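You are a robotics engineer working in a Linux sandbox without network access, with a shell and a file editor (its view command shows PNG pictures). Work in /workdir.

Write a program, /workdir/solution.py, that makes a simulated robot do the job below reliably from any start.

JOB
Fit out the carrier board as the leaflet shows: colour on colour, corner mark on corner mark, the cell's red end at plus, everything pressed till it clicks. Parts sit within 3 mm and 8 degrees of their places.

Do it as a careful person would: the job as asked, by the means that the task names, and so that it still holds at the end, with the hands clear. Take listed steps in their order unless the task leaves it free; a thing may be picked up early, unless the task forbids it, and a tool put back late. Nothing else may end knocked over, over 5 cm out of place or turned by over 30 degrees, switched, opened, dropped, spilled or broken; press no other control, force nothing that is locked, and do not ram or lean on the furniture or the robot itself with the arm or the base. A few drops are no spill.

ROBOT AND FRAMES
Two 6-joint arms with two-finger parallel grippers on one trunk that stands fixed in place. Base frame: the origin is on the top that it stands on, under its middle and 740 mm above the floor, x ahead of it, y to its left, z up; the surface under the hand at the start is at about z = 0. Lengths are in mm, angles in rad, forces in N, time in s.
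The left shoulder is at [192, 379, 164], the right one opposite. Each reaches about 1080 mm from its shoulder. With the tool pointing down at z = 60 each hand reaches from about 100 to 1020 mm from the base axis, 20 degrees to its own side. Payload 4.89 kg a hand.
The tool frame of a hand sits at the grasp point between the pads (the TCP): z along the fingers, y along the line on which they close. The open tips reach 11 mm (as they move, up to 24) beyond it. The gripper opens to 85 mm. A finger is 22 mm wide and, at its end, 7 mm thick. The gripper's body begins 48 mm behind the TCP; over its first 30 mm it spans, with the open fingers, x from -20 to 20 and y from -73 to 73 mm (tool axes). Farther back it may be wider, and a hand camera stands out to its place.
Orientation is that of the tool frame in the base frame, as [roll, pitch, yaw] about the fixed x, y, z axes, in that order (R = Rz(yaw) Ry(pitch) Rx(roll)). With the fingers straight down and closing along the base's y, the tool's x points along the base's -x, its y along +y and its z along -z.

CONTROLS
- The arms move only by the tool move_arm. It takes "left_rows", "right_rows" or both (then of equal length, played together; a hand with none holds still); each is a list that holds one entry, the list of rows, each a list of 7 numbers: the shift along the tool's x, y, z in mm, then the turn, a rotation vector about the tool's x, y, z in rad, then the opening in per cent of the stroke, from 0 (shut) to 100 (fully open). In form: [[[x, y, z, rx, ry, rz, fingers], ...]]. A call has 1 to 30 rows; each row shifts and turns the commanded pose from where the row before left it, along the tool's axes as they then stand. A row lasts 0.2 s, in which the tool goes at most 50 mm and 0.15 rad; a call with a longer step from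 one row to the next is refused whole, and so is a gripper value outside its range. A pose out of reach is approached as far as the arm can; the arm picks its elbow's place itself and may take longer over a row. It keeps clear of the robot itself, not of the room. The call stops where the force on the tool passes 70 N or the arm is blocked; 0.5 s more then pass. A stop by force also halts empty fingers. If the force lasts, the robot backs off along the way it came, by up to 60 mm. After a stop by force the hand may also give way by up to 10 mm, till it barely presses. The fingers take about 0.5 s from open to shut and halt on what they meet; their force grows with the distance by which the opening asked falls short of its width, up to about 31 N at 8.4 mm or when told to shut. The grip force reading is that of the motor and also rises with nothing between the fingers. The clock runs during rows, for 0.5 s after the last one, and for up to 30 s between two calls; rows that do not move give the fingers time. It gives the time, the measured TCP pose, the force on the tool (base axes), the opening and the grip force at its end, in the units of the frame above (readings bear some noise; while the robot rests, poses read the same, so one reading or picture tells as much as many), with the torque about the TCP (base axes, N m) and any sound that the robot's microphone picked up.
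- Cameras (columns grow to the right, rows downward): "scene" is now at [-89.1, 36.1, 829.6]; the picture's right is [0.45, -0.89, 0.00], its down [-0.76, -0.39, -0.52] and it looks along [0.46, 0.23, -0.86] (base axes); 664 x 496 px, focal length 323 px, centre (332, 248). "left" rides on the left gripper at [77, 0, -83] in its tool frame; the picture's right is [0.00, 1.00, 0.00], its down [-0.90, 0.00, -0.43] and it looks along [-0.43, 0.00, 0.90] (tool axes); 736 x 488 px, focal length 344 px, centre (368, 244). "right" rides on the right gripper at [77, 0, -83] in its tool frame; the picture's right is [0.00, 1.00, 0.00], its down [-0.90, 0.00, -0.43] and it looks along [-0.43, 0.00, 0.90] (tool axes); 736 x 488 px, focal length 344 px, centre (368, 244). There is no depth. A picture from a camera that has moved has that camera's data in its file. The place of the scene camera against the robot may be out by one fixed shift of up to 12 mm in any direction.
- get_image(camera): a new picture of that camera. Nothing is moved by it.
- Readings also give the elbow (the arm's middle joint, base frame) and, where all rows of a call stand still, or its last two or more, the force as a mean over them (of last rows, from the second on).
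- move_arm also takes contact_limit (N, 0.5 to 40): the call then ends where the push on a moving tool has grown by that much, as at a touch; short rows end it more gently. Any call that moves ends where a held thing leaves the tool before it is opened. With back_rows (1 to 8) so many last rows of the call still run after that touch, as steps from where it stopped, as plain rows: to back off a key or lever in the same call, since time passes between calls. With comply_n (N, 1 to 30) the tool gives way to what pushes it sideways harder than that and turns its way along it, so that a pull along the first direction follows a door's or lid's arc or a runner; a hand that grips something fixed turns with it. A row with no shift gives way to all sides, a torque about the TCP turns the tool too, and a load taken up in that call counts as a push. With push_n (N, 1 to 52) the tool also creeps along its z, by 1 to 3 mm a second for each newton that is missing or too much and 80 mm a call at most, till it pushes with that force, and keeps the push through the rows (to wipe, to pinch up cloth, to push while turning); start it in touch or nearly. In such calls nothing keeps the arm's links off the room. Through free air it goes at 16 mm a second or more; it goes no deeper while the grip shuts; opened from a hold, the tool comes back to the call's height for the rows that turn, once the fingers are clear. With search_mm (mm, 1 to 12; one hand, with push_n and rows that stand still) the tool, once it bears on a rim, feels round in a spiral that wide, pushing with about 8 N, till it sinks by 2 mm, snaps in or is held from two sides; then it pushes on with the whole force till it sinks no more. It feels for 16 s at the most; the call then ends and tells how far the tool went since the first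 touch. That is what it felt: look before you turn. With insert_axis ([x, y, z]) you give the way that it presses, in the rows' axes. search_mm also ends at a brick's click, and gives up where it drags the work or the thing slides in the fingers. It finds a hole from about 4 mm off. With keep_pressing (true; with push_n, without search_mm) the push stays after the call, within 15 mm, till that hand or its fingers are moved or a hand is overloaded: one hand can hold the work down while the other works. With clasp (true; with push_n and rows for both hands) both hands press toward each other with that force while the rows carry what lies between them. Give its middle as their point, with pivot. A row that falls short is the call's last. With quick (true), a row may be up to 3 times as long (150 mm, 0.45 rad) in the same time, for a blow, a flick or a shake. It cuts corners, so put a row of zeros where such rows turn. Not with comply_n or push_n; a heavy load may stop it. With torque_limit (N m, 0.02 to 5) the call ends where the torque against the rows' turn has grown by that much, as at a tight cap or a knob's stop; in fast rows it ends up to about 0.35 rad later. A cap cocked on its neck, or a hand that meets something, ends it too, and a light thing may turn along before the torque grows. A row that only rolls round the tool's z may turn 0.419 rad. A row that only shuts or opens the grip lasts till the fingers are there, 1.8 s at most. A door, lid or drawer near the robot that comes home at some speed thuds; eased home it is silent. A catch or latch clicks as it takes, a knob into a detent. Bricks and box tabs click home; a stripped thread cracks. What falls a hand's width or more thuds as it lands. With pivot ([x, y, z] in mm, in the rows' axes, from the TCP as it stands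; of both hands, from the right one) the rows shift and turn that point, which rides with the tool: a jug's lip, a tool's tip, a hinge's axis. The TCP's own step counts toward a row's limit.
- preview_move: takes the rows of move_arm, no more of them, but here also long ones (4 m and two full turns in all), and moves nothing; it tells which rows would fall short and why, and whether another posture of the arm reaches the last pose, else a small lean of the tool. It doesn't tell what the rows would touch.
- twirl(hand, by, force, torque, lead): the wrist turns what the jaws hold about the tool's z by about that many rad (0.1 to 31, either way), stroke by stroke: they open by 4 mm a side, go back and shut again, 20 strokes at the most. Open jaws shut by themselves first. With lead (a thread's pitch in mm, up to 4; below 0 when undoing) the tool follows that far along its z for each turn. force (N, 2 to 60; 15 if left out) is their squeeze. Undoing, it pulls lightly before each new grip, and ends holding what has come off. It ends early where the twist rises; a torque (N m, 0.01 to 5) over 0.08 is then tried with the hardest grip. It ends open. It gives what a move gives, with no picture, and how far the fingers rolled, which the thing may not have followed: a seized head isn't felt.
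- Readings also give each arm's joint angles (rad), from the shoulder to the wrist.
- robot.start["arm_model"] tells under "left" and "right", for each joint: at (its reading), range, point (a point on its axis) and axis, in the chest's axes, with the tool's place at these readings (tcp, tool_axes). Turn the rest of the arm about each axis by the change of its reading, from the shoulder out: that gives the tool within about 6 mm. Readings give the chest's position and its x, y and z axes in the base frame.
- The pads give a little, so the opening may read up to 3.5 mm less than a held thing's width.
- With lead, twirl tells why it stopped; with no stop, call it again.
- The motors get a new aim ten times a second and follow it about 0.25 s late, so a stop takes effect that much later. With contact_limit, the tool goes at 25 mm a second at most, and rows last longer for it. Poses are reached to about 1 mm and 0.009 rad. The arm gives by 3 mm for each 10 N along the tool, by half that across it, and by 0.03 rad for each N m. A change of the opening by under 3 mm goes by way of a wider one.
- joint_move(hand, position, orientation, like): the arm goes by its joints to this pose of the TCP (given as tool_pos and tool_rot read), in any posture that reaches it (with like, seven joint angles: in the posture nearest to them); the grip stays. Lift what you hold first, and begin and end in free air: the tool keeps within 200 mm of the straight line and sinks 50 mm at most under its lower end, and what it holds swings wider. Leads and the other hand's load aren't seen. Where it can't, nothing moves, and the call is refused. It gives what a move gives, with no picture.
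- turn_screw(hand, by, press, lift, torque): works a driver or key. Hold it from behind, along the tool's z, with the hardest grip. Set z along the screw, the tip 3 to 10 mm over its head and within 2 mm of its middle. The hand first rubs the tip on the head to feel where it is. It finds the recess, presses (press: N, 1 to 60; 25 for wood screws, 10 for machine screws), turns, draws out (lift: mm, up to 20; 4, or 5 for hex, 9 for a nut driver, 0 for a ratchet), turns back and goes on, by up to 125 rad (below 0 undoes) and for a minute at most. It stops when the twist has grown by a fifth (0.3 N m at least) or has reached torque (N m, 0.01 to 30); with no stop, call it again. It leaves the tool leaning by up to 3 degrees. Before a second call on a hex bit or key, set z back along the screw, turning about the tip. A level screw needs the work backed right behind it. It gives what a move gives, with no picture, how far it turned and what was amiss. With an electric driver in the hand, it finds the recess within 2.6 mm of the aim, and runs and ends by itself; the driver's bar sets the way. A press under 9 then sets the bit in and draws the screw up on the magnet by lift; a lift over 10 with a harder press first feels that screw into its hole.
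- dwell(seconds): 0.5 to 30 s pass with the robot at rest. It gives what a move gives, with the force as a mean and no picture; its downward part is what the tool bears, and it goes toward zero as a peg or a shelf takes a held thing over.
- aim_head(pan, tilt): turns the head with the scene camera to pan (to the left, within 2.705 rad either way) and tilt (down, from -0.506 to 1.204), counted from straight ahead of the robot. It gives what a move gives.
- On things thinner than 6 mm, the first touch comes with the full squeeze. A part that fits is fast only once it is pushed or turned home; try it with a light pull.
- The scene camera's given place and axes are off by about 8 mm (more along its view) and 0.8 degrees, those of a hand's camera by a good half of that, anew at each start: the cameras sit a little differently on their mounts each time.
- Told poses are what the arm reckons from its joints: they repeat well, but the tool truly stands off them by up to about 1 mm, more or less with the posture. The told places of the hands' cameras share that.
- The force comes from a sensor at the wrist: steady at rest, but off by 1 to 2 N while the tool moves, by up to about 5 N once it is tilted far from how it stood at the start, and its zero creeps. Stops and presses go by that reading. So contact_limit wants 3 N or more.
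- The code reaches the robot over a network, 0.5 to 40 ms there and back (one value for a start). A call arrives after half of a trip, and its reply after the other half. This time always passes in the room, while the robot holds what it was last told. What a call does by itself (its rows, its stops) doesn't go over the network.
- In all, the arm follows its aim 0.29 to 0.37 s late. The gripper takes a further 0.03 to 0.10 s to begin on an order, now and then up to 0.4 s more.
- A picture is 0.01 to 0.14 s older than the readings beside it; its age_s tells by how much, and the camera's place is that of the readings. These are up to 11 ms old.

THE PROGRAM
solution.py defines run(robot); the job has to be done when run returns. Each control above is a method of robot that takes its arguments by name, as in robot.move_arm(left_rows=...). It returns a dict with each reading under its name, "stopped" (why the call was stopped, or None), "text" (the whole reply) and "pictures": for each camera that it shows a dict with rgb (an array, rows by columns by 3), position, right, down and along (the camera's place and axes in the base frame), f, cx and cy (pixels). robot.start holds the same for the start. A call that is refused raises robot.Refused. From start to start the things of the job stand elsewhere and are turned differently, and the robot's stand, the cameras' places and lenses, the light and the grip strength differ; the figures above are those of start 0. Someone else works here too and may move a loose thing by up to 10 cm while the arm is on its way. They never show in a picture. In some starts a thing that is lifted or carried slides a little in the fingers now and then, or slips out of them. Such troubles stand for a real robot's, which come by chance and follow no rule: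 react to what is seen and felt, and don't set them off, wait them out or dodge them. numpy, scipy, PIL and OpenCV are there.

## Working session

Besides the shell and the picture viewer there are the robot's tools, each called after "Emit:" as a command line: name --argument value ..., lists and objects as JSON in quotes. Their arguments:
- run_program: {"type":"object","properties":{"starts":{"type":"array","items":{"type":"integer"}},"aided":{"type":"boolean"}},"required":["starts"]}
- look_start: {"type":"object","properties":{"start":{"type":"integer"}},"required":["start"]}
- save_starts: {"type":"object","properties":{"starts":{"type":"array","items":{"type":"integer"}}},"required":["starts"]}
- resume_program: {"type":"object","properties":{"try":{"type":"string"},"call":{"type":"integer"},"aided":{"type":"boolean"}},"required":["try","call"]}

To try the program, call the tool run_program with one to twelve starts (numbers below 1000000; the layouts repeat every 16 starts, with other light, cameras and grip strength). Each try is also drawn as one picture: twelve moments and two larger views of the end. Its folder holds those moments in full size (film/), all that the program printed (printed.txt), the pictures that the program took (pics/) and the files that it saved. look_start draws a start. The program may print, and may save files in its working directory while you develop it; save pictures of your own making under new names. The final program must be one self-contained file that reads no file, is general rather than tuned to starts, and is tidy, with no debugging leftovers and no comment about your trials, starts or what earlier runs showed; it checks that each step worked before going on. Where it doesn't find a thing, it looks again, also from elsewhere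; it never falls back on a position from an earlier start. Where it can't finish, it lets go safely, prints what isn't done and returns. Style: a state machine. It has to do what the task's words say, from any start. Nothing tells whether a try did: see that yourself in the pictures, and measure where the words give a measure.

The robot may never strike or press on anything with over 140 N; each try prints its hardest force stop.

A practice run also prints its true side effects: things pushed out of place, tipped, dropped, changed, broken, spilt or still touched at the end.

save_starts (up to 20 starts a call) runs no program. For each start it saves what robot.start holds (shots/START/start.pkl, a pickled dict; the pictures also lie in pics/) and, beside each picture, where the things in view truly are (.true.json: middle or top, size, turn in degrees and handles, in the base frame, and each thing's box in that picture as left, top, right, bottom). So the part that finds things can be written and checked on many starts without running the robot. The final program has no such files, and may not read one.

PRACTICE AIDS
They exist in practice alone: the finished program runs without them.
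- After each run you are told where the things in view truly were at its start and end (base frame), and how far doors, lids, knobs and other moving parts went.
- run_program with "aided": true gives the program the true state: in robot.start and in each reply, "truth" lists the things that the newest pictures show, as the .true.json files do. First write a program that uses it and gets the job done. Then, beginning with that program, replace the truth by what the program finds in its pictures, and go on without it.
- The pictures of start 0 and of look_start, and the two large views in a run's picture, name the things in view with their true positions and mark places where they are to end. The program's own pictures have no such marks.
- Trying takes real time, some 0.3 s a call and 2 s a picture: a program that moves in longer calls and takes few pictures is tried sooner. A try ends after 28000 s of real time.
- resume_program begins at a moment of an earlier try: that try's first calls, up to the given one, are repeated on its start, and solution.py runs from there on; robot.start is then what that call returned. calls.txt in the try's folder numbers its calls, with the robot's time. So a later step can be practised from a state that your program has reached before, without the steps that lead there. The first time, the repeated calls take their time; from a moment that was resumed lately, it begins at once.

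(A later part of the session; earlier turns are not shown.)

```bash
cd /workdir && cat src/40_arms.py
```

```text
# ---------------------------------------------------------------------------------------------
# The arms
# ---------------------------------------------------------------------------------------------

SHOULDER_HEIGHT, UPPER_ARM, FOREARM, WRIST_LINK, TOOL_LENGTH = 164.0, 425.0, 392.2, 100.0, 242.0
UPPER_ARM_SIDE, FOREARM_SIDE, TOOL_SIDE = 138.0, 7.0, 134.0     # inward from the plane through the base's axis
STROKE = 85.0
ROLL_LIMIT = 2.98
CAMERA_IN_TOOL = Pose(turn(Y * -0.445) @ np.column_stack([Y, -X, Z]), (77, 0, -83))
CLUTTER_TOP = 43.0      # nothing on the board or in the trays stands higher

# The robot is modelled as balls (x, y, z, radius); these are the head's mast.
MAST = np.array([[0, 0, 0, 64], [0, 0, 50, 62], [0, 0, 120, 55], [12, 0, 190, 55]]
                + [[35 - 0.26 * z, 0, z, 36] for z in range(240, 860, 40)], float)
DOWN = np.diag([1.0, -1.0, -1.0])


class Trouble(Exception):
    """A step did not go as planned."""


def ball_gap(a, b):
    """The least gap between two sets of balls, each (..., count, 4)."""
    a, b = a[..., :, None, :], b[..., None, :, :]
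    return (norm(a[..., :3] - b[..., :3]) - a[..., 3] - b[..., 3]).min((-1, -2))


def behind_balls(eye, points, balls):
    """Which points the balls hide from the eye."""
    sight, centres = points - eye, balls[:, :3] - eye
    along = np.clip(unit(sight) @ centres.T, 0, norm(sight)[..., None])
    nearest = dot(centres, centres) - 2 * along * (unit(sight) @ centres.T) + along ** 2
    return (nearest < balls[:, 3] ** 2).any(-1)


class Posture:
    """How an arm stands, elbow up, for a batch of TCP places and directions of the fingers."""

    def __init__(self, arm, places, directions):
        self.arm, self.places, self.directions = arm, places, directions
        self.wrist = places - TOOL_LENGTH * directions
        east, north, _ = (self.wrist - arm.shoulder).T
        radius = np.maximum(np.hypot(east, north), TOOL_SIDE + 1)
        self.heading = wrap(np.arctan2(north, east) + arm.sign * np.arcsin(TOOL_SIDE / radius))
        ahead = np.column_stack([np.cos(self.heading), np.sin(self.heading), 0 * radius])
        self.inward = arm.sign * np.cross(ahead, Z)
        self.link = unit(arm.sign * np.cross(self.inward, directions))
        self.knuckle = self.wrist - WRIST_LINK * self.link - TOOL_SIDE * self.inward
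        out, up = dot(self.knuckle - arm.shoulder, ahead), self.knuckle[:, 2] - SHOULDER_HEIGHT
        self.stretch = np.hypot(out, up)
        cosine = (UPPER_ARM ** 2 + self.stretch ** 2 - FOREARM ** 2) / (2 * UPPER_ARM * self.stretch)
        rake = np.arctan2(out, up) - np.arccos(np.clip(cosine, -1, 1))
        self.elbow = arm.shoulder + UPPER_ARM * (np.sin(rake)[:, None] * ahead + np.cos(rake)[:, None] * Z)
        self.valid = ((radius > 165) & (abs(self.heading) < 2.9) & (self.stretch > 128) & (self.stretch < 808)
                      & (rake > -1.5) & (abs(dot(self.inward, directions)) < 0.9))

    def rolls(self, rotations):
        """The last joint's angles for these orientations of the tool."""
        x = rotations[:, :, 0]
        return np.arctan2(dot(x, np.cross(self.link, self.directions)), -dot(x, self.link))

    def rotations(self, rolls):
        x = np.sin(rolls)[:, None] * np.cross(self.link, self.directions) - np.cos(rolls)[:, None] * self.link
        return np.stack([x, np.cross(self.directions, x), self.directions], -1)

    def links(self):
        """Balls round the shoulder and upper arm, and round the rest of the arm down to the wrist."""
        def chain(a, a_side, b, b_side, count, radius):
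            share = np.linspace(0, 1, count)[:, None]
            centres = (a + a_side * self.inward)[:, None] * (1 - share) + (b + b_side * self.inward)[:, None] * share
            return np.concatenate([centres, np.full((*centres.shape[:2], 1), radius)], -1)

        shoulder, elbow, knuckle, wrist = self.arm.shoulder, self.elbow, self.knuckle, self.wrist
        upper = [chain(shoulder, 0, shoulder, 150, 4, 72), chain(shoulder, UPPER_ARM_SIDE, elbow, UPPER_ARM_SIDE, 9, 56)]
        lower = [chain(elbow, 150, elbow, 0, 3, 72), chain(elbow, FOREARM_SIDE, knuckle, FOREARM_SIDE, 8, 50),
                 chain(knuckle, 0, knuckle, TOOL_SIDE, 3, 56), chain(wrist, 0, wrist + 90 * self.directions, 0, 3, 54)]
        return np.concatenate(upper, 1), np.concatenate(lower, 1)


class Arm:
    """One arm with its hand and camera."""

    def __init__(self, robot, side):
        self.robot, self.side, self.reading = robot, side, robot.start
        self.sign = 1 if side == 'left' else -1
        self.shoulder = np.append(robot.start['arm_model'][side]['point'][0][:2], SHOULDER_HEIGHT)
        self.pedestal = np.array([[*self.shoulder[:2], z, 82] for z in (0, 55, 110, 165)])
        self.lens = Lens()
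        self.opening = STROKE           # the opening asked for
        self.load = np.zeros((0, 3))    # corners of the held part, in the tool's frame
        self.clicked = False

    @property
    def pose(self):
        angles = self.reading[self.side + '_tool_rot']
        return Pose(Rotation.from_euler('xyz', angles).as_matrix(), self.reading[self.side + '_tool_pos'])

    @property
    def force(self):
        return np.array(self.reading[self.side + '_force'])

    @property
    def width(self):
        return self.reading[self.side + '_grip_width']

    def posture(self, poses):
        return Posture(self, np.array([pose.p for pose in poses]), np.array([pose.R[:, 2] for pose in poses]))

    def rolls(self, poses):
        return self.posture(poses).rolls(np.array([pose.R for pose in poses]))

    def hand_balls(self, poses, opening=None):
        """Balls round the gripper's body, the camera, the fingers and the held part, for each pose."""
        opening = max(self.opening, self.width) if opening is None else opening
        tip, half = finger_reach(min(opening, STROKE)), opening / 2
        balls = [(0, 0, -120, 46), (0, 0, -85, 44), (82, 0, -94, 34), (55, 0, -130, 25)]
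        for side in (-1, 1):
            balls += [(0, side * 48, -62, 30), (0, side * (half + 20), tip - 60, 28),
                      (0, side * (half + 7), tip - 35, 16), (0, side * (half + 6), tip - 14, 15)]
        balls = np.array(balls + [(*corner, 0) for corner in self.load], float)
        return np.array([np.column_stack([pose(balls[:, :3]), balls[:, 3]]) for pose in poses])

    def balls(self, poses):
        return np.concatenate([*self.posture(poses).links(), self.hand_balls(poses)], 1)

    def line(self, start, end, pace):
        """Poses along a straight move, at most pace mm apart, that do not roll the wrist through its stop."""
        rolls, lean = self.rolls([start, end]), rotvec(swing(start.R[:, 2], end.R[:, 2]))
        swept = np.ptp(rolls) + norm(lean) + 1.5 * np.ptp(self.posture([start, end]).heading)
        count = int(max(norm(end.p - start.p) / pace, swept / 0.135)) + 1
        share = np.arange(1, count + 1)[:, None] / count
        posture = Posture(self, start.p + share * (end.p - start.p), turn(share * lean) @ start.R[:, 2])
        return list(map(Pose, posture.rotations(rolls[0] + share[:, 0] * (rolls[1] - rolls[0])), posture.places))

    def rows(self, poses, limit=0.149):
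        """The rows of move_arm that lead from the present pose through the given ones."""
        rows, before = [], self.pose
        for pose in poses:
            spin = rotvec(before.R.T @ pose.R)
            count = int(norm(spin) / limit) + 1
            for k in range(count):
                shift = (pose.p - before.p) / count @ before.R @ turn(spin * k / count)
                rows.append([*map(float, shift), *map(float, spin / count), float(self.opening / STROKE * 100)])
            before = pose
        return rows

    def follow(self, poses, rest=0, **options):
        """Move through poses, then rest for some rows. Gives why the move was stopped, or None."""
        rows = self.rows(poses + poses[-1:] * rest)
        for first in range(0, len(rows), 30):
            self.reading = self.robot.move_arm(**{self.side + '_rows': [rows[first:first + 30]]}, **options)
            self.clicked |= 'snap' in self.reading['text']
            if self.reading['stopped']:
                return self.reading['stopped']
            if 'out of reach' in self.reading['text']:
                return 'out of reach'
        return None

    def slide(self, goal, pace, **options):
        return self.follow(self.line(self.pose, goal, pace), **options)

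    def settle(self, goal):
        """Take out what a move has left between the tool and its goal."""
        for _ in range(3):
            if norm(self.pose.p - goal.p) < 0.45 and norm(rotvec(self.pose.R.T @ goal.R)) < 0.008:
                break
            self.follow([goal], rest=1)

    def grip(self, opening):
        self.opening = float(np.clip(opening, 0, STROKE))
        self.follow([self.pose], rest=2)

    def can_follow(self, poses):
        """Ask the robot whether it could move through these poses."""
        reply = self.robot.preview_move(**{self.side + '_rows': [self.rows(poses, limit=PI)]})
        return 'fall short' not in reply['text']


class Workspace:
    """Both arms and what they have to keep clear of."""

    def __init__(self, robot):
        self.robot = robot
        self.arms = [Arm(robot, 'left'), Arm(robot, 'right')]
        self.furniture = None

    def furnish(self, leaflet):
        self.furniture = Solid([prism.placed(leaflet) for prism in (EASEL, *WALLS)])

    def other(self, arm):
        return self.arms[arm is self.arms[0]]

    def clearance(self, arm, poses, deck=CLUTTER_TOP, opening=None):
        """Room to spare at each pose, the other arm's moving links aside; below zero where it cannot be."""
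        posture = arm.posture(poses)
        (upper, lower), hand = posture.links(), arm.hand_balls(poses, opening)
        moving = np.concatenate([upper[:, 4:], lower, hand], 1)
        room = np.min([(self.furniture.distance(moving[..., :3]) - moving[..., 3]).min(1) - 4,
                       ball_gap(moving, np.vstack([MAST, self.other(arm).pedestal])) - 8,
                       ball_gap(hand, arm.pedestal) - 8, ball_gap(hand, upper) - 8,
                       ball_gap(lower[:, -3:], upper), ball_gap(hand, lower[:, :11])], 0)
        free = posture.valid & (abs(arm.rolls(poses)) < ROLL_LIMIT) & ((hand[..., 2] - hand[..., 3]).min(1) > deck)
        return np.where(free & ((lower[..., 2] - lower[..., 3]).min(1) > CLUTTER_TOP), room, -np.inf)

    def route(self, arm, goal, pace, obstacle=None):
        """A clear path to a pose: straight, or by the shortest detour that has room. None if there is none."""
        start = arm.pose
        hands = arm.hand_balls([start, goal])
        shortfall = np.maximum(0, CLUTTER_TOP + 2 - (hands[..., 2] - hands[..., 3]).min(1))
        first, last = start.shifted(Z * shortfall[0]), goal.shifted(Z * shortfall[1])

        def room(poses):
            spare = self.clearance(arm, poses)
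            return spare if obstacle is None else np.minimum(spare, ball_gap(arm.balls(poses), obstacle) - 15)

        at_ends = np.nan_to_num(room([first, last]), neginf=0)
        for corners in self.detours(arm, first, last):
            path = [pose for a, b in itertools.pairwise([first, *corners, last]) for pose in arm.line(a, b, pace)]
            leeway = np.minimum(*(spare - 4 + 0.08 * norm(np.array([pose.p for pose in path]) - end.p)
                                  for spare, end in zip(at_ends, (first, last))))
            if (room(path) >= np.minimum(leeway, 10)).all():
                return ((arm.line(start, first, pace) if shortfall[0] else []) + path
                        + (arm.line(last, goal, pace) if shortfall[1] else []))
        return None

    @staticmethod
    def detours(arm, first, last):
        """Lists of poses to go by, the shorter ways first. At a corner the wrist makes its whole turn."""
        yield []
        span = np.array([-400, -250, -130, -50, 0, 50, 130, 250, 400])
        spots = np.vstack([(grid(span, span, rise) + hub).reshape(-1, 3) for rise in (0, 40, 150, 320)
                           for hub in (first.p, (first.p + last.p) / 2, last.p)])
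        length = norm(spots - first.p) + norm(spots - last.p) + (4 if len(arm.load) else 0.2) * spots[:, 2]
        directions, rolls = np.array([first.R[:, 2], last.R[:, 2]]), arm.rolls([first, last])
        for spot in spots[np.argsort(length)]:
            posture = Posture(arm, np.array([spot, spot]), directions)
            if posture.valid.all():
                yield [Pose(rotation, spot) for rotation in posture.rotations(rolls)]

    def park(self, arm, keep_off):
        """Swing an arm outward, to where it is well clear of the given balls."""
        headings = arm.sign * np.arange(-1.6, 2.7, 0.2)
        places = np.array([arm.shoulder + (radius * np.cos(heading), radius * np.sin(heading), rise)
                           for heading in headings for radius in (340, 480) for rise in (60, 220)])
        posture = Posture(arm, places, np.tile(-Z, (len(places), 1)))
        poses = list(map(Pose, posture.rotations(np.full(len(places), np.clip(arm.rolls([arm.pose]), -2, 2))), places))
        gap = np.array([ball_gap(balls, keep_off) for balls in arm.balls(poses)])
        cost = abs(arm.sign * posture.heading - 1.2) - np.minimum(gap, 80) / 40 + places[:, 2] / 1000
        usable = (gap > 20) & (self.clearance(arm, poses) > 15)
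        other = self.other(arm)
        for index in [index for index in np.argsort(cost) if usable[index]][:6]:
            path = self.route(arm, poses[index], 45, other.balls([other.pose])[0])
            if path and not arm.follow(path):
                return
        raise Trouble(f'the {arm.side} arm cannot make way')

    def make_way(self, arm, poses, sight=None):
        """See that the other arm is clear of this one at all these poses, and of its line of sight."""
        swept = arm.balls(poses[::-2]).reshape(-1, 4)
        if sight is not None:
            beam = np.linspace(poses[-1](CAMERA_IN_TOOL.p), sight, 10)
            swept = np.vstack([swept, np.column_stack([beam, np.zeros(10)])])
        other = self.other(arm)
        if ball_gap(swept, other.balls([other.pose])[0]) < 18:
            self.park(other, swept)

    def travel(self, arm, goal, pace=45, sight=None):
        """Bring a hand to a pose through free air. Gives why it was stopped, or None."""
        path = self.route(arm, goal, pace)
        if path is None:
            raise Trouble(f'the {arm.side} arm finds no clear way')
        self.make_way(arm, path, sight)
        return arm.follow(path, rest=2)

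    def viewpoints(self, arm, target, distance, spots):
        """Tool poses that show the target at one of these spots of the hand's picture, and a cost for each."""
        outward = unit((target - arm.shoulder) * (1, 1, 0))
        in_tool = CAMERA_IN_TOOL(unit(np.column_stack([spots, np.ones(len(spots))])) * distance)
        rotations = [swing(-Z, unit(lean * outward - Z)) @ turn(Z * step * PI / 8) @ DOWN
                     for lean in (0, -0.35, 0.35, 0.8) for step in range(16)]
        poses = [Pose(rotation, target - rotation @ offset) for rotation in rotations for offset in in_tool]
        room = self.clearance(arm, poses)
        cost = 0.25 * abs(arm.rolls(poses) - arm.rolls([arm.pose])) + np.maximum(0, 30 - room) / 20
        fixed = np.vstack([MAST] + [each.pedestal for each in self.arms])
        options = []
        for pose, spare, price, links in zip(poses, room, cost, np.concatenate(arm.posture(poses).links(), 1)):
            beam = np.linspace(target + Z * 10, pose(CAMERA_IN_TOOL.p), 8)[1:]
            if (spare > 6 and ball_gap(np.column_stack([beam, np.zeros(7)]), np.vstack([fixed, links])) > 15
                    and self.furniture.distance(beam).min() > 5):
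                options.append((price + 3 * norm(pose.R[:2, 2]) + norm(pose.p - arm.pose.p) / 1000, pose))
        return options

    def view(self, picture, lens, arm=None):
        """A picture as a View that knows what the robot hides in it."""
        view = View(picture, lens)
        height, width = view.hidden.shape
        eye = view.camera.p
        ground = view.ground(grid(np.arange(1.5, width, 4), np.arange(1.5, height, 4))[..., :2], 0)
        balls = [MAST] + [each.pedestal for each in self.arms]
        balls += [np.concatenate(each.posture([each.pose]).links(), 1)[0] if each is arm else each.balls([each.pose])[0]
                  for each in self.arms]
        balls = np.vstack(balls) * (1, 1, 1, 0.92)
        hidden = behind_balls(eye, ground, balls[norm(balls[:, :3] - eye) > balls[:, 3] + (0 if arm else 150)])
        if arm:
            opening = round(arm.width)
            hidden |= hand_shape(opening, opening).cast(arm.pose.local(eye), arm.pose.local(ground))[1] != BACKGROUND
        view.hidden = cv2.resize(hidden.astype(np.uint8), (width, height), interpolation=cv2.INTER_NEAREST)
        return view

    def look(self, arm):
        return self.view(self.robot.get_image(camera=arm.side)['pictures'][arm.side], arm.lens, arm)

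    def look_from(self, arm, options, target):
        """Take a picture from the cheapest of the viewpoints that the arm gets to."""
        for _, pose in sorted(options, key=lambda option: option[0])[:30:6]:
            try:
                if not self.travel(arm, pose, sight=target):
                    return self.look(arm)
            except Trouble:
                continue
        raise Trouble(f'the {arm.side} camera finds no place to look from')
```

```bash
cd /workdir && cat src/50_table.py
```

```text
# ---------------------------------------------------------------------------------------------
# What is known about the table
# ---------------------------------------------------------------------------------------------

SURE = 0.4      # the agreement from which a sighting is believed


@dataclass(eq=False)
class Sighting:
    kind: Kind
    pose: Pose
    score: float

    @property
    def centre(self):
        return self.pose(self.kind.shape.centre)


class Table:
    """Where the leaflet, the board, the trays and the loose parts were last seen."""

    def __init__(self):
        self.leaflet = None
        self.board = None
        self.trays = []
        self.sightings = []
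        self.fitted = []
        self.board_shape = board_shape(self.fitted)

    def mark_fitted(self, step):
        self.fitted.append(step)
        self.board_shape = board_shape(self.fitted)

    def wanted(self):
        return list(dict.fromkeys(step[0] for step in STEPS if step not in self.fitted))

    def over_board(self, points, margin=0):
        return (abs(self.board.local(points))[..., :2] < self.board_shape.high[:2] + margin).all(-1)

    def floor_at(self, point):
        if self.over_board(point):
            return BOARD_TOP
        in_tray = any((abs(tray.local(point))[:2] < TRAY.high[:2]).all() for tray in self.trays)
        return TRAY_FLOOR if in_tray else 0.0

    def on_floor(self, point):
        return np.array([point[0], point[1], self.floor_at(point)])

    def surroundings(self, point, radius=90, apart=None):
        """Everything solid near a point, as one Solid; without the sighting apart."""
        prisms = [EASEL.placed(self.leaflet)]
        if self.over_board(point, radius):
            prisms += self.board_shape.placed(self.board)
        for tray in self.trays:
            prisms += TRAY.placed(tray)
        for sighting in self.sightings:
            if sighting is not apart and sighting.score > 0.8 * SURE:
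                prisms += sighting.kind.shape.placed(sighting.pose)
        near = [prism for prism in prisms if (prism.normals @ point - prism.offsets).max() < radius]
        return Solid([box(0, 0, 5000, 5000, -50, 0, 'grey'), *near])

    def open_ground(self, view, points):
        """Which points a view shows that are neither under the board nor behind the leaflet or the wall."""
        eye = view.camera.p
        screens = Solid([prism.placed(self.leaflet) for prism in (EASEL, *WALLS)]
                        + [box(0, 0, 290, 186, 0, BOARD_TOP, 'resist').placed(self.board)])
        return view.shows(points) & (screens.cast(eye, points)[0] > norm(points - eye))

    def specks(self, view, around, radius):
        """Spots near a point that stand out from the plain ground about them."""
        span = np.arange(-radius, radius + 1, 2.0)
        plane = grid(around[0] + span, around[1] + span, 10)
        colours = view.sample(view.project(plane), 1.0)
        ground = cv2.medianBlur(np.clip(colours, 0, 255).astype(np.uint8), 41).astype(np.float32)
        sight = plane - view.camera.p
        usable = self.open_ground(view, plane) & (norm(sight[..., :2]) < -1.4 * sight[..., 2])
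        odd = cv2.GaussianBlur(norm(colours - ground) / (norm(ground) + 30) * usable, (0, 0), 1.8)
        peaks = (odd >= cv2.dilate(odd, np.ones((13, 13), np.uint8))) & (odd > 0.07) & usable
        return plane[peaks][np.argsort(-odd[peaks])][:45]

    def scan(self, view, around, radius, kinds=None, tumbled=False):
        """Note the loose parts that a view shows near a point."""
        span = np.linspace(-1, 1, 21)
        for speck in self.specks(view, around, radius):
            for kind in kinds or self.wanted():
                shape = kind.shape
                colours = view.sample(view.project(speck + grid(span, span) * shape.radius))
                if likeness(colours, shape.paint[0]).mean() < (0.01 if tumbled else 0.08):
                    continue
                rotations = all_rotations(shape) if tumbled else upright_rotations(shape)
                hits = search(shape, [view], self.on_floor(speck), 0.6 * shape.radius + 7, rotations, 2)
                if hits[0][0] > 0.6:
                    score, pose = best_fit(shape, [view], [pose for _, pose in hits], RESTING, (3, 2))
                    self.note(Sighting(kind, pose, score))

    def note(self, new):
        """Keep a sighting, unless a better one explains the same spot."""
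        def rivals(old):
            gap = norm((old.centre - new.centre)[:2])
            return gap < max(old.kind.shape.radius, new.kind.shape.radius) * 0.6

        if new.score > 0.5 * SURE:
            same = [old for old in self.sightings if old.kind is new.kind and rivals(old)]
            if all(old.score < new.score for old in same):
                self.sightings = [old for old in self.sightings if old not in same] + [new]

    def forget(self, point, radius):
        self.sightings = [old for old in self.sightings if norm((old.centre - point)[:2]) > radius]


def identify(kind, views, around, reach):
    """Find how a part lies near a point, from two or more close views."""
    shape = kind.shape
    guesses = [pose for view in views[:2] for _, pose in search(shape, [view], around, reach, upright_rotations(shape), 3)]
    score, pose = best_fit(shape, views, guesses, FREE)
    if score < 1.3 * SURE:
        guesses = [pose for view in views[:2] for _, pose in search(shape, [view], around, reach, all_rotations(shape), 8)]
        score, pose = best_fit(shape, views, [pose, *guesses], FREE, (9, 6, 3, 2))
    if pose.tilt < 0.2:
        level = pose.turned(swing(pose.R[:, 2], Z), pose(shape.centre))
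        level_score, level = best_fit(shape, views, [level], UPRIGHT, (3, 2))
        if pose.tilt < 0.05 or level_score > 0.96 * score:
            score, pose = level_score, level
    return Sighting(kind, pose, score)


def calibrate(shape, views, board):
    """Learn a hand camera's mount and colour balance from views of the board. Gives the board's pose."""
    lens = views[0].lens
    corners = grid([-130, 130], [-80, 80]).reshape(-1, 3)

    def unpack(values):
        return Pose(turn(values[3:6]), values[:3]), Pose.flat(*values[6:8], BOARD_TOP, values[8])

    def misses(values):
        mount, place = unpack(values)
        return np.ravel([(view.told @ mount)(points) - place(corners) for view, points in zip(views, seen)])

    for reaches in ((16, 9, 5, 3, 2), (3, 2)):
        seen = [view.camera.local(refine(shape, board, [view], slack(10, 0.02), reaches)(corners)) for view in views]
        start = np.concatenate([lens.mount.p, rotvec(lens.mount.R), board.p[:2], [board.yaw]])
        lens.mount, board = unpack(least_squares(misses, start, loss='cauchy', x_scale='jac').x)
    marks = board([prism.top.mean(0) for prism in shape.prisms if len(prism.top) == 3])
    colours = np.vstack([view.sample(view.project(marks)[None], 0.3)[0][view.shows(marks)] for view in views])
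    lens.balance = neutral_balance(colours / lens.balance)
    return board


# ---------------------------------------------------------------------------------------------
# Grasps
# ---------------------------------------------------------------------------------------------

@dataclass
class Grasp:
    hand: Pose      # the tool in the part's frame
    width: float
    lean: float     # of the tool from the part's upright, about the line on which the fingers close
    cost: float


@dataclass
class Plan:
    arm: Arm
    grasp: Grasp
    pick: Pose      # the part as it lies
    opening: float  # of the fingers on their way to it
    goal: Pose      # the part as it is let go: on the board in the board's frame, else in the robot's
    direct: bool    # whether it goes on the board, or is only set down to be taken anew
    cost: float


@functools.lru_cache(maxsize=None)
def grasps(kind):
    """Ways to hold a part, the best first."""
    shape, found = kind.shape, []
    size = np.round(2 * shape.high)
    for quarter in (0,) if shape.axis is Z else (0, 2) if shape.axis is X else range(4):
        length, width = size[quarter % 2], size[1 - quarter % 2]
        offsets = [offset for offset in (0, 4, -4, 7.5, -7.5, 13, -13, 20, -20)
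                   if abs(offset) <= (8 if shape.axis is Z else length / 2 + 3)]
        leans = np.radians([0, 12, -12, 22, -22, 40, -40, 65, -65, 90, -90, 115, -115])
        for lean, offset, depth in itertools.product(leans, offsets, kind.depths):
            rotation = turn(Z * quarter * PI / 2) @ DOWN @ turn(Y * lean)
            hand = Pose(rotation, Z * kind.hold - rotation @ (offset, 0, finger_reach(width) - depth))
            cost = 3 * abs(lean) + 0.2 * abs(offset) + 0.5 * (kind.depths[0] - depth)
            found.append(Grasp(hand, width, lean, cost))
    return sorted(found, key=lambda grasp: grasp.cost)


def alike(shape, pose):
    """Poses that a round shape cannot be told apart in; for any other shape, just the one."""
    if shape.axis is None:
        return [pose]
    axis, centre = pose.R @ shape.axis, pose(shape.centre)
    level = np.cross(Z, axis)
    if norm(level) > 0.02:
        spin = np.arctan2(np.cross(pose.R[:, 1], level) @ axis, pose.R[:, 1] @ level)
        pose = pose.turned(turn(axis * spin), centre)
    spins = np.arange(24) * PI / 12 if shape.axis is Z else (0, 0.3, -0.3)
    return [pose.turned(turn(axis * spin), centre) for spin in spins]


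def finger_room(solid, tool, width, opening):
    """The least gap between the fingers and the things about, as they close."""
    points = hand_shape(width, opening).points
    return solid.distance(tool(points[points[:, 2] > finger_reach(width) - 46])).min()


def approach(tool):
    """The direction from which the fingers come: from above, along their pads."""
    return unit(Z - tool.R[:, 1] * tool.R[2, 1])


class Planner:
    """Chooses the arm and the grasp for a part, and where to let go of it."""

    def __init__(self, workspace, table):
        self.workspace, self.table = workspace, table

    def stances(self, arm, parts, grasp, solid, gaps, least):
        """For those poses of a part at which the arm can hold it so: (cost, wrist roll, pose, opening)."""
        parts = [part for part in parts if (part.R @ grasp.hand.R)[2, 2] < -0.33 and abs((part.R @ grasp.hand.R)[2, 1]) < 0.72]
        if not parts:
            return []
        tools = [part @ grasp.hand for part in parts]
        room = np.minimum(*(self.workspace.clearance(arm, [tool.shifted(approach(tool) * rise) for tool in tools],
                                                     -9, grasp.width + 2 * gaps[0]) for rise in (0, 50)))
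        found = []
        for part, tool, spare, roll in zip(parts, tools, room, arm.rolls(tools)):
            if spare > 0:
                fits = [(min(finger_room(solid, tool, grasp.width, grasp.width + 2 * gap), gap - 1), gap) for gap in gaps]
                fit, gap = max(fits)
                if fit > least:
                    cost = (1.5 * max(0, 2.5 - fit) + max(0, 25 - spare) / 12 + 2 * norm(tool.R[:2, 2])
                            + 2 * max(0, abs(roll) - 2.6))
                    found.append((cost, roll, part, grasp.width + 2 * gap))
        return found

    def picks(self, arm, sighting, grasp, solid, failures):
        found = self.stances(arm, alike(sighting.kind.shape, sighting.pose), grasp, solid, (4, 2.2), 0.3)
        for cost, roll, part, opening in found:
            tool = part @ grasp.hand
            tried = sum(norm(tool.p - old.p) < 12 and abs(tool.R[:, 1] @ old.R[:, 1]) > 0.85 for old in failures)
            yield cost + 2.5 * tried, roll, part, opening

    def direct(self, sighting, step, near_arm, failures):
        """The best plan that takes a part from where it lies to its place on the board, or None."""
        kind, x, y = step
        board, best = self.table.board, None
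        site = board @ Pose.flat(x, y, max(kind.seat, kind.entry - 3.5))
        here = self.table.surroundings(sighting.centre, apart=sighting)
        there = self.table.surroundings(site.p, apart=sighting)
        for grasp, arm in itertools.product(grasps(kind), self.workspace.arms):
            if grasp.cost > (best.cost if best else 5):
                break
            if abs(grasp.lean) > 0.5:
                continue
            picks = list(self.picks(arm, sighting, grasp, here, failures))
            seats = self.stances(arm, alike(kind.shape, site), grasp, there, (3.5,), 0) if picks else []
            for (pick_cost, pick_roll, part, opening), (seat_cost, seat_roll, seat, _) in itertools.product(picks, seats):
                cost = grasp.cost + pick_cost + 0.3 * seat_cost + 0.15 * abs(pick_roll - seat_roll) + (arm is not near_arm)
                if best is None or cost < best.cost:
                    best = Plan(arm, grasp, part, opening, Pose(board.R.T @ seat.R, (x, y, kind.seat)), True, cost)
        return best

    def free_spot(self, arm, sighting):
        """A clear piece of ground near a part that this arm reaches, and if it can be, the other one too."""
        table = self.table
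        spots = table.leaflet(grid(np.arange(-500, 501, 20), np.arange(-560, -150, 20)).reshape(-1, 3))
        robot = np.vstack([MAST[:1]] + [each.pedestal[:1] for each in self.workspace.arms])
        room = np.minimum(table.surroundings(spots.mean(0), 1000).distance(spots + Z * 60),
                          (norm(spots[:, None] - robot[:, :3]) - robot[:, 3]).min(1) - 60)
        standing = Solid([prism for prism in table.surroundings(spots.mean(0), 1000, sighting).prisms
                          if max(prism.top[:, 2].max(), prism.bottom[:, 2].max()) > TRAY_FLOOR + 1])
        room = np.minimum(room, standing.distance(spots + Z * 6))
        strain = [np.maximum(0, abs(norm((spots - each.shoulder)[:, :2]) - 560) - 230)
                  for each in (arm, self.workspace.other(arm))]
        cost = 40 * np.maximum(0, 55 - room) + 20 * strain[0] + 5 * strain[1] + norm(spots - sighting.centre)
        return table.on_floor(spots[cost.argmin()])

    def set_down(self, arm, kind, grasp, spot, solid):
        """Stances in which to leave a held part at a spot, as nearly upright as the hand allows."""
        for tilt in np.linspace(0, grasp.lean, 7):
            rotation = turn(grasp.hand.R[:, 1] * -tilt)
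            low = Z * (kind.shape.points @ rotation[2]).min() + rotation @ kind.shape.centre * (1, 1, 0)
            parts = [Pose.flat(*spot + Z * 0.5, step * PI / 6) @ Pose(rotation, -low) for step in range(12)]
            found = self.stances(arm, parts, grasp, solid, (3.5,), 0.3)
            if found:
                return [(cost + 12 * max(0, abs(tilt) - 0.2), roll, part) for cost, roll, part, _ in found]
        return []

    def roundabout(self, sighting, failures):
        """The best plan that only moves a part to free ground, and rights it as far as it can, or None."""
        kind, best = sighting.kind, None
        here = self.table.surroundings(sighting.centre, apart=sighting)
        for arm in self.workspace.arms:
            spot = self.free_spot(arm, sighting)
            there = self.table.surroundings(spot, apart=sighting)
            for grasp in grasps(kind):
                base = grasp.cost - 3 * abs(grasp.lean)
                if best and base > best.cost:
                    continue
                picks = [pick for pick in self.picks(arm, sighting, grasp, here, failures) if not best or base + pick[0] < best.cost]
                rests = self.set_down(arm, kind, grasp, spot, there) if picks else []
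                for (pick_cost, pick_roll, part, opening), (rest_cost, rest_roll, rest) in itertools.product(picks, rests):
                    cost = base + pick_cost + rest_cost + 0.15 * abs(pick_roll - rest_roll)
                    if best is None or cost < best.cost:
                        best = Plan(arm, grasp, part, opening, rest, False, cost)
        return best

    def thumb(self, step, near_arm):
        """An arm and a tool pose with the shut fingertips on top of a part that is home."""
        kind, x, y = step
        top = self.table.board @ Pose.flat(x, y, kind.seat + kind.shape.high[2])
        solid, options = self.table.surroundings(top.p), []
        for lean, arm in itertools.product(np.radians([0, 12, -12, 22, -22]), self.workspace.arms):
            rotation = DOWN @ turn(Y * lean)
            grasp = Grasp(Pose(rotation, -rotation @ (-11 * np.sign(lean), 0, finger_reach(0))), 0, lean, 0)
            tops = [top @ Pose.flat(0, 0, 0, quarter * PI / 4) for quarter in range(8)]
            for cost, roll, part, _ in self.stances(arm, tops, grasp, solid, (3.5,), 0):
                cost += 0.5 * abs(roll - arm.rolls([arm.pose])[0]) + 2 * (arm is not near_arm) + 4 * abs(lean)
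                options.append((cost, arm, part @ grasp.hand))
        if not options:
            raise Trouble(f'no hand can press on the {kind.name}')
        return min(options, key=lambda option: option[0])[1:]
```

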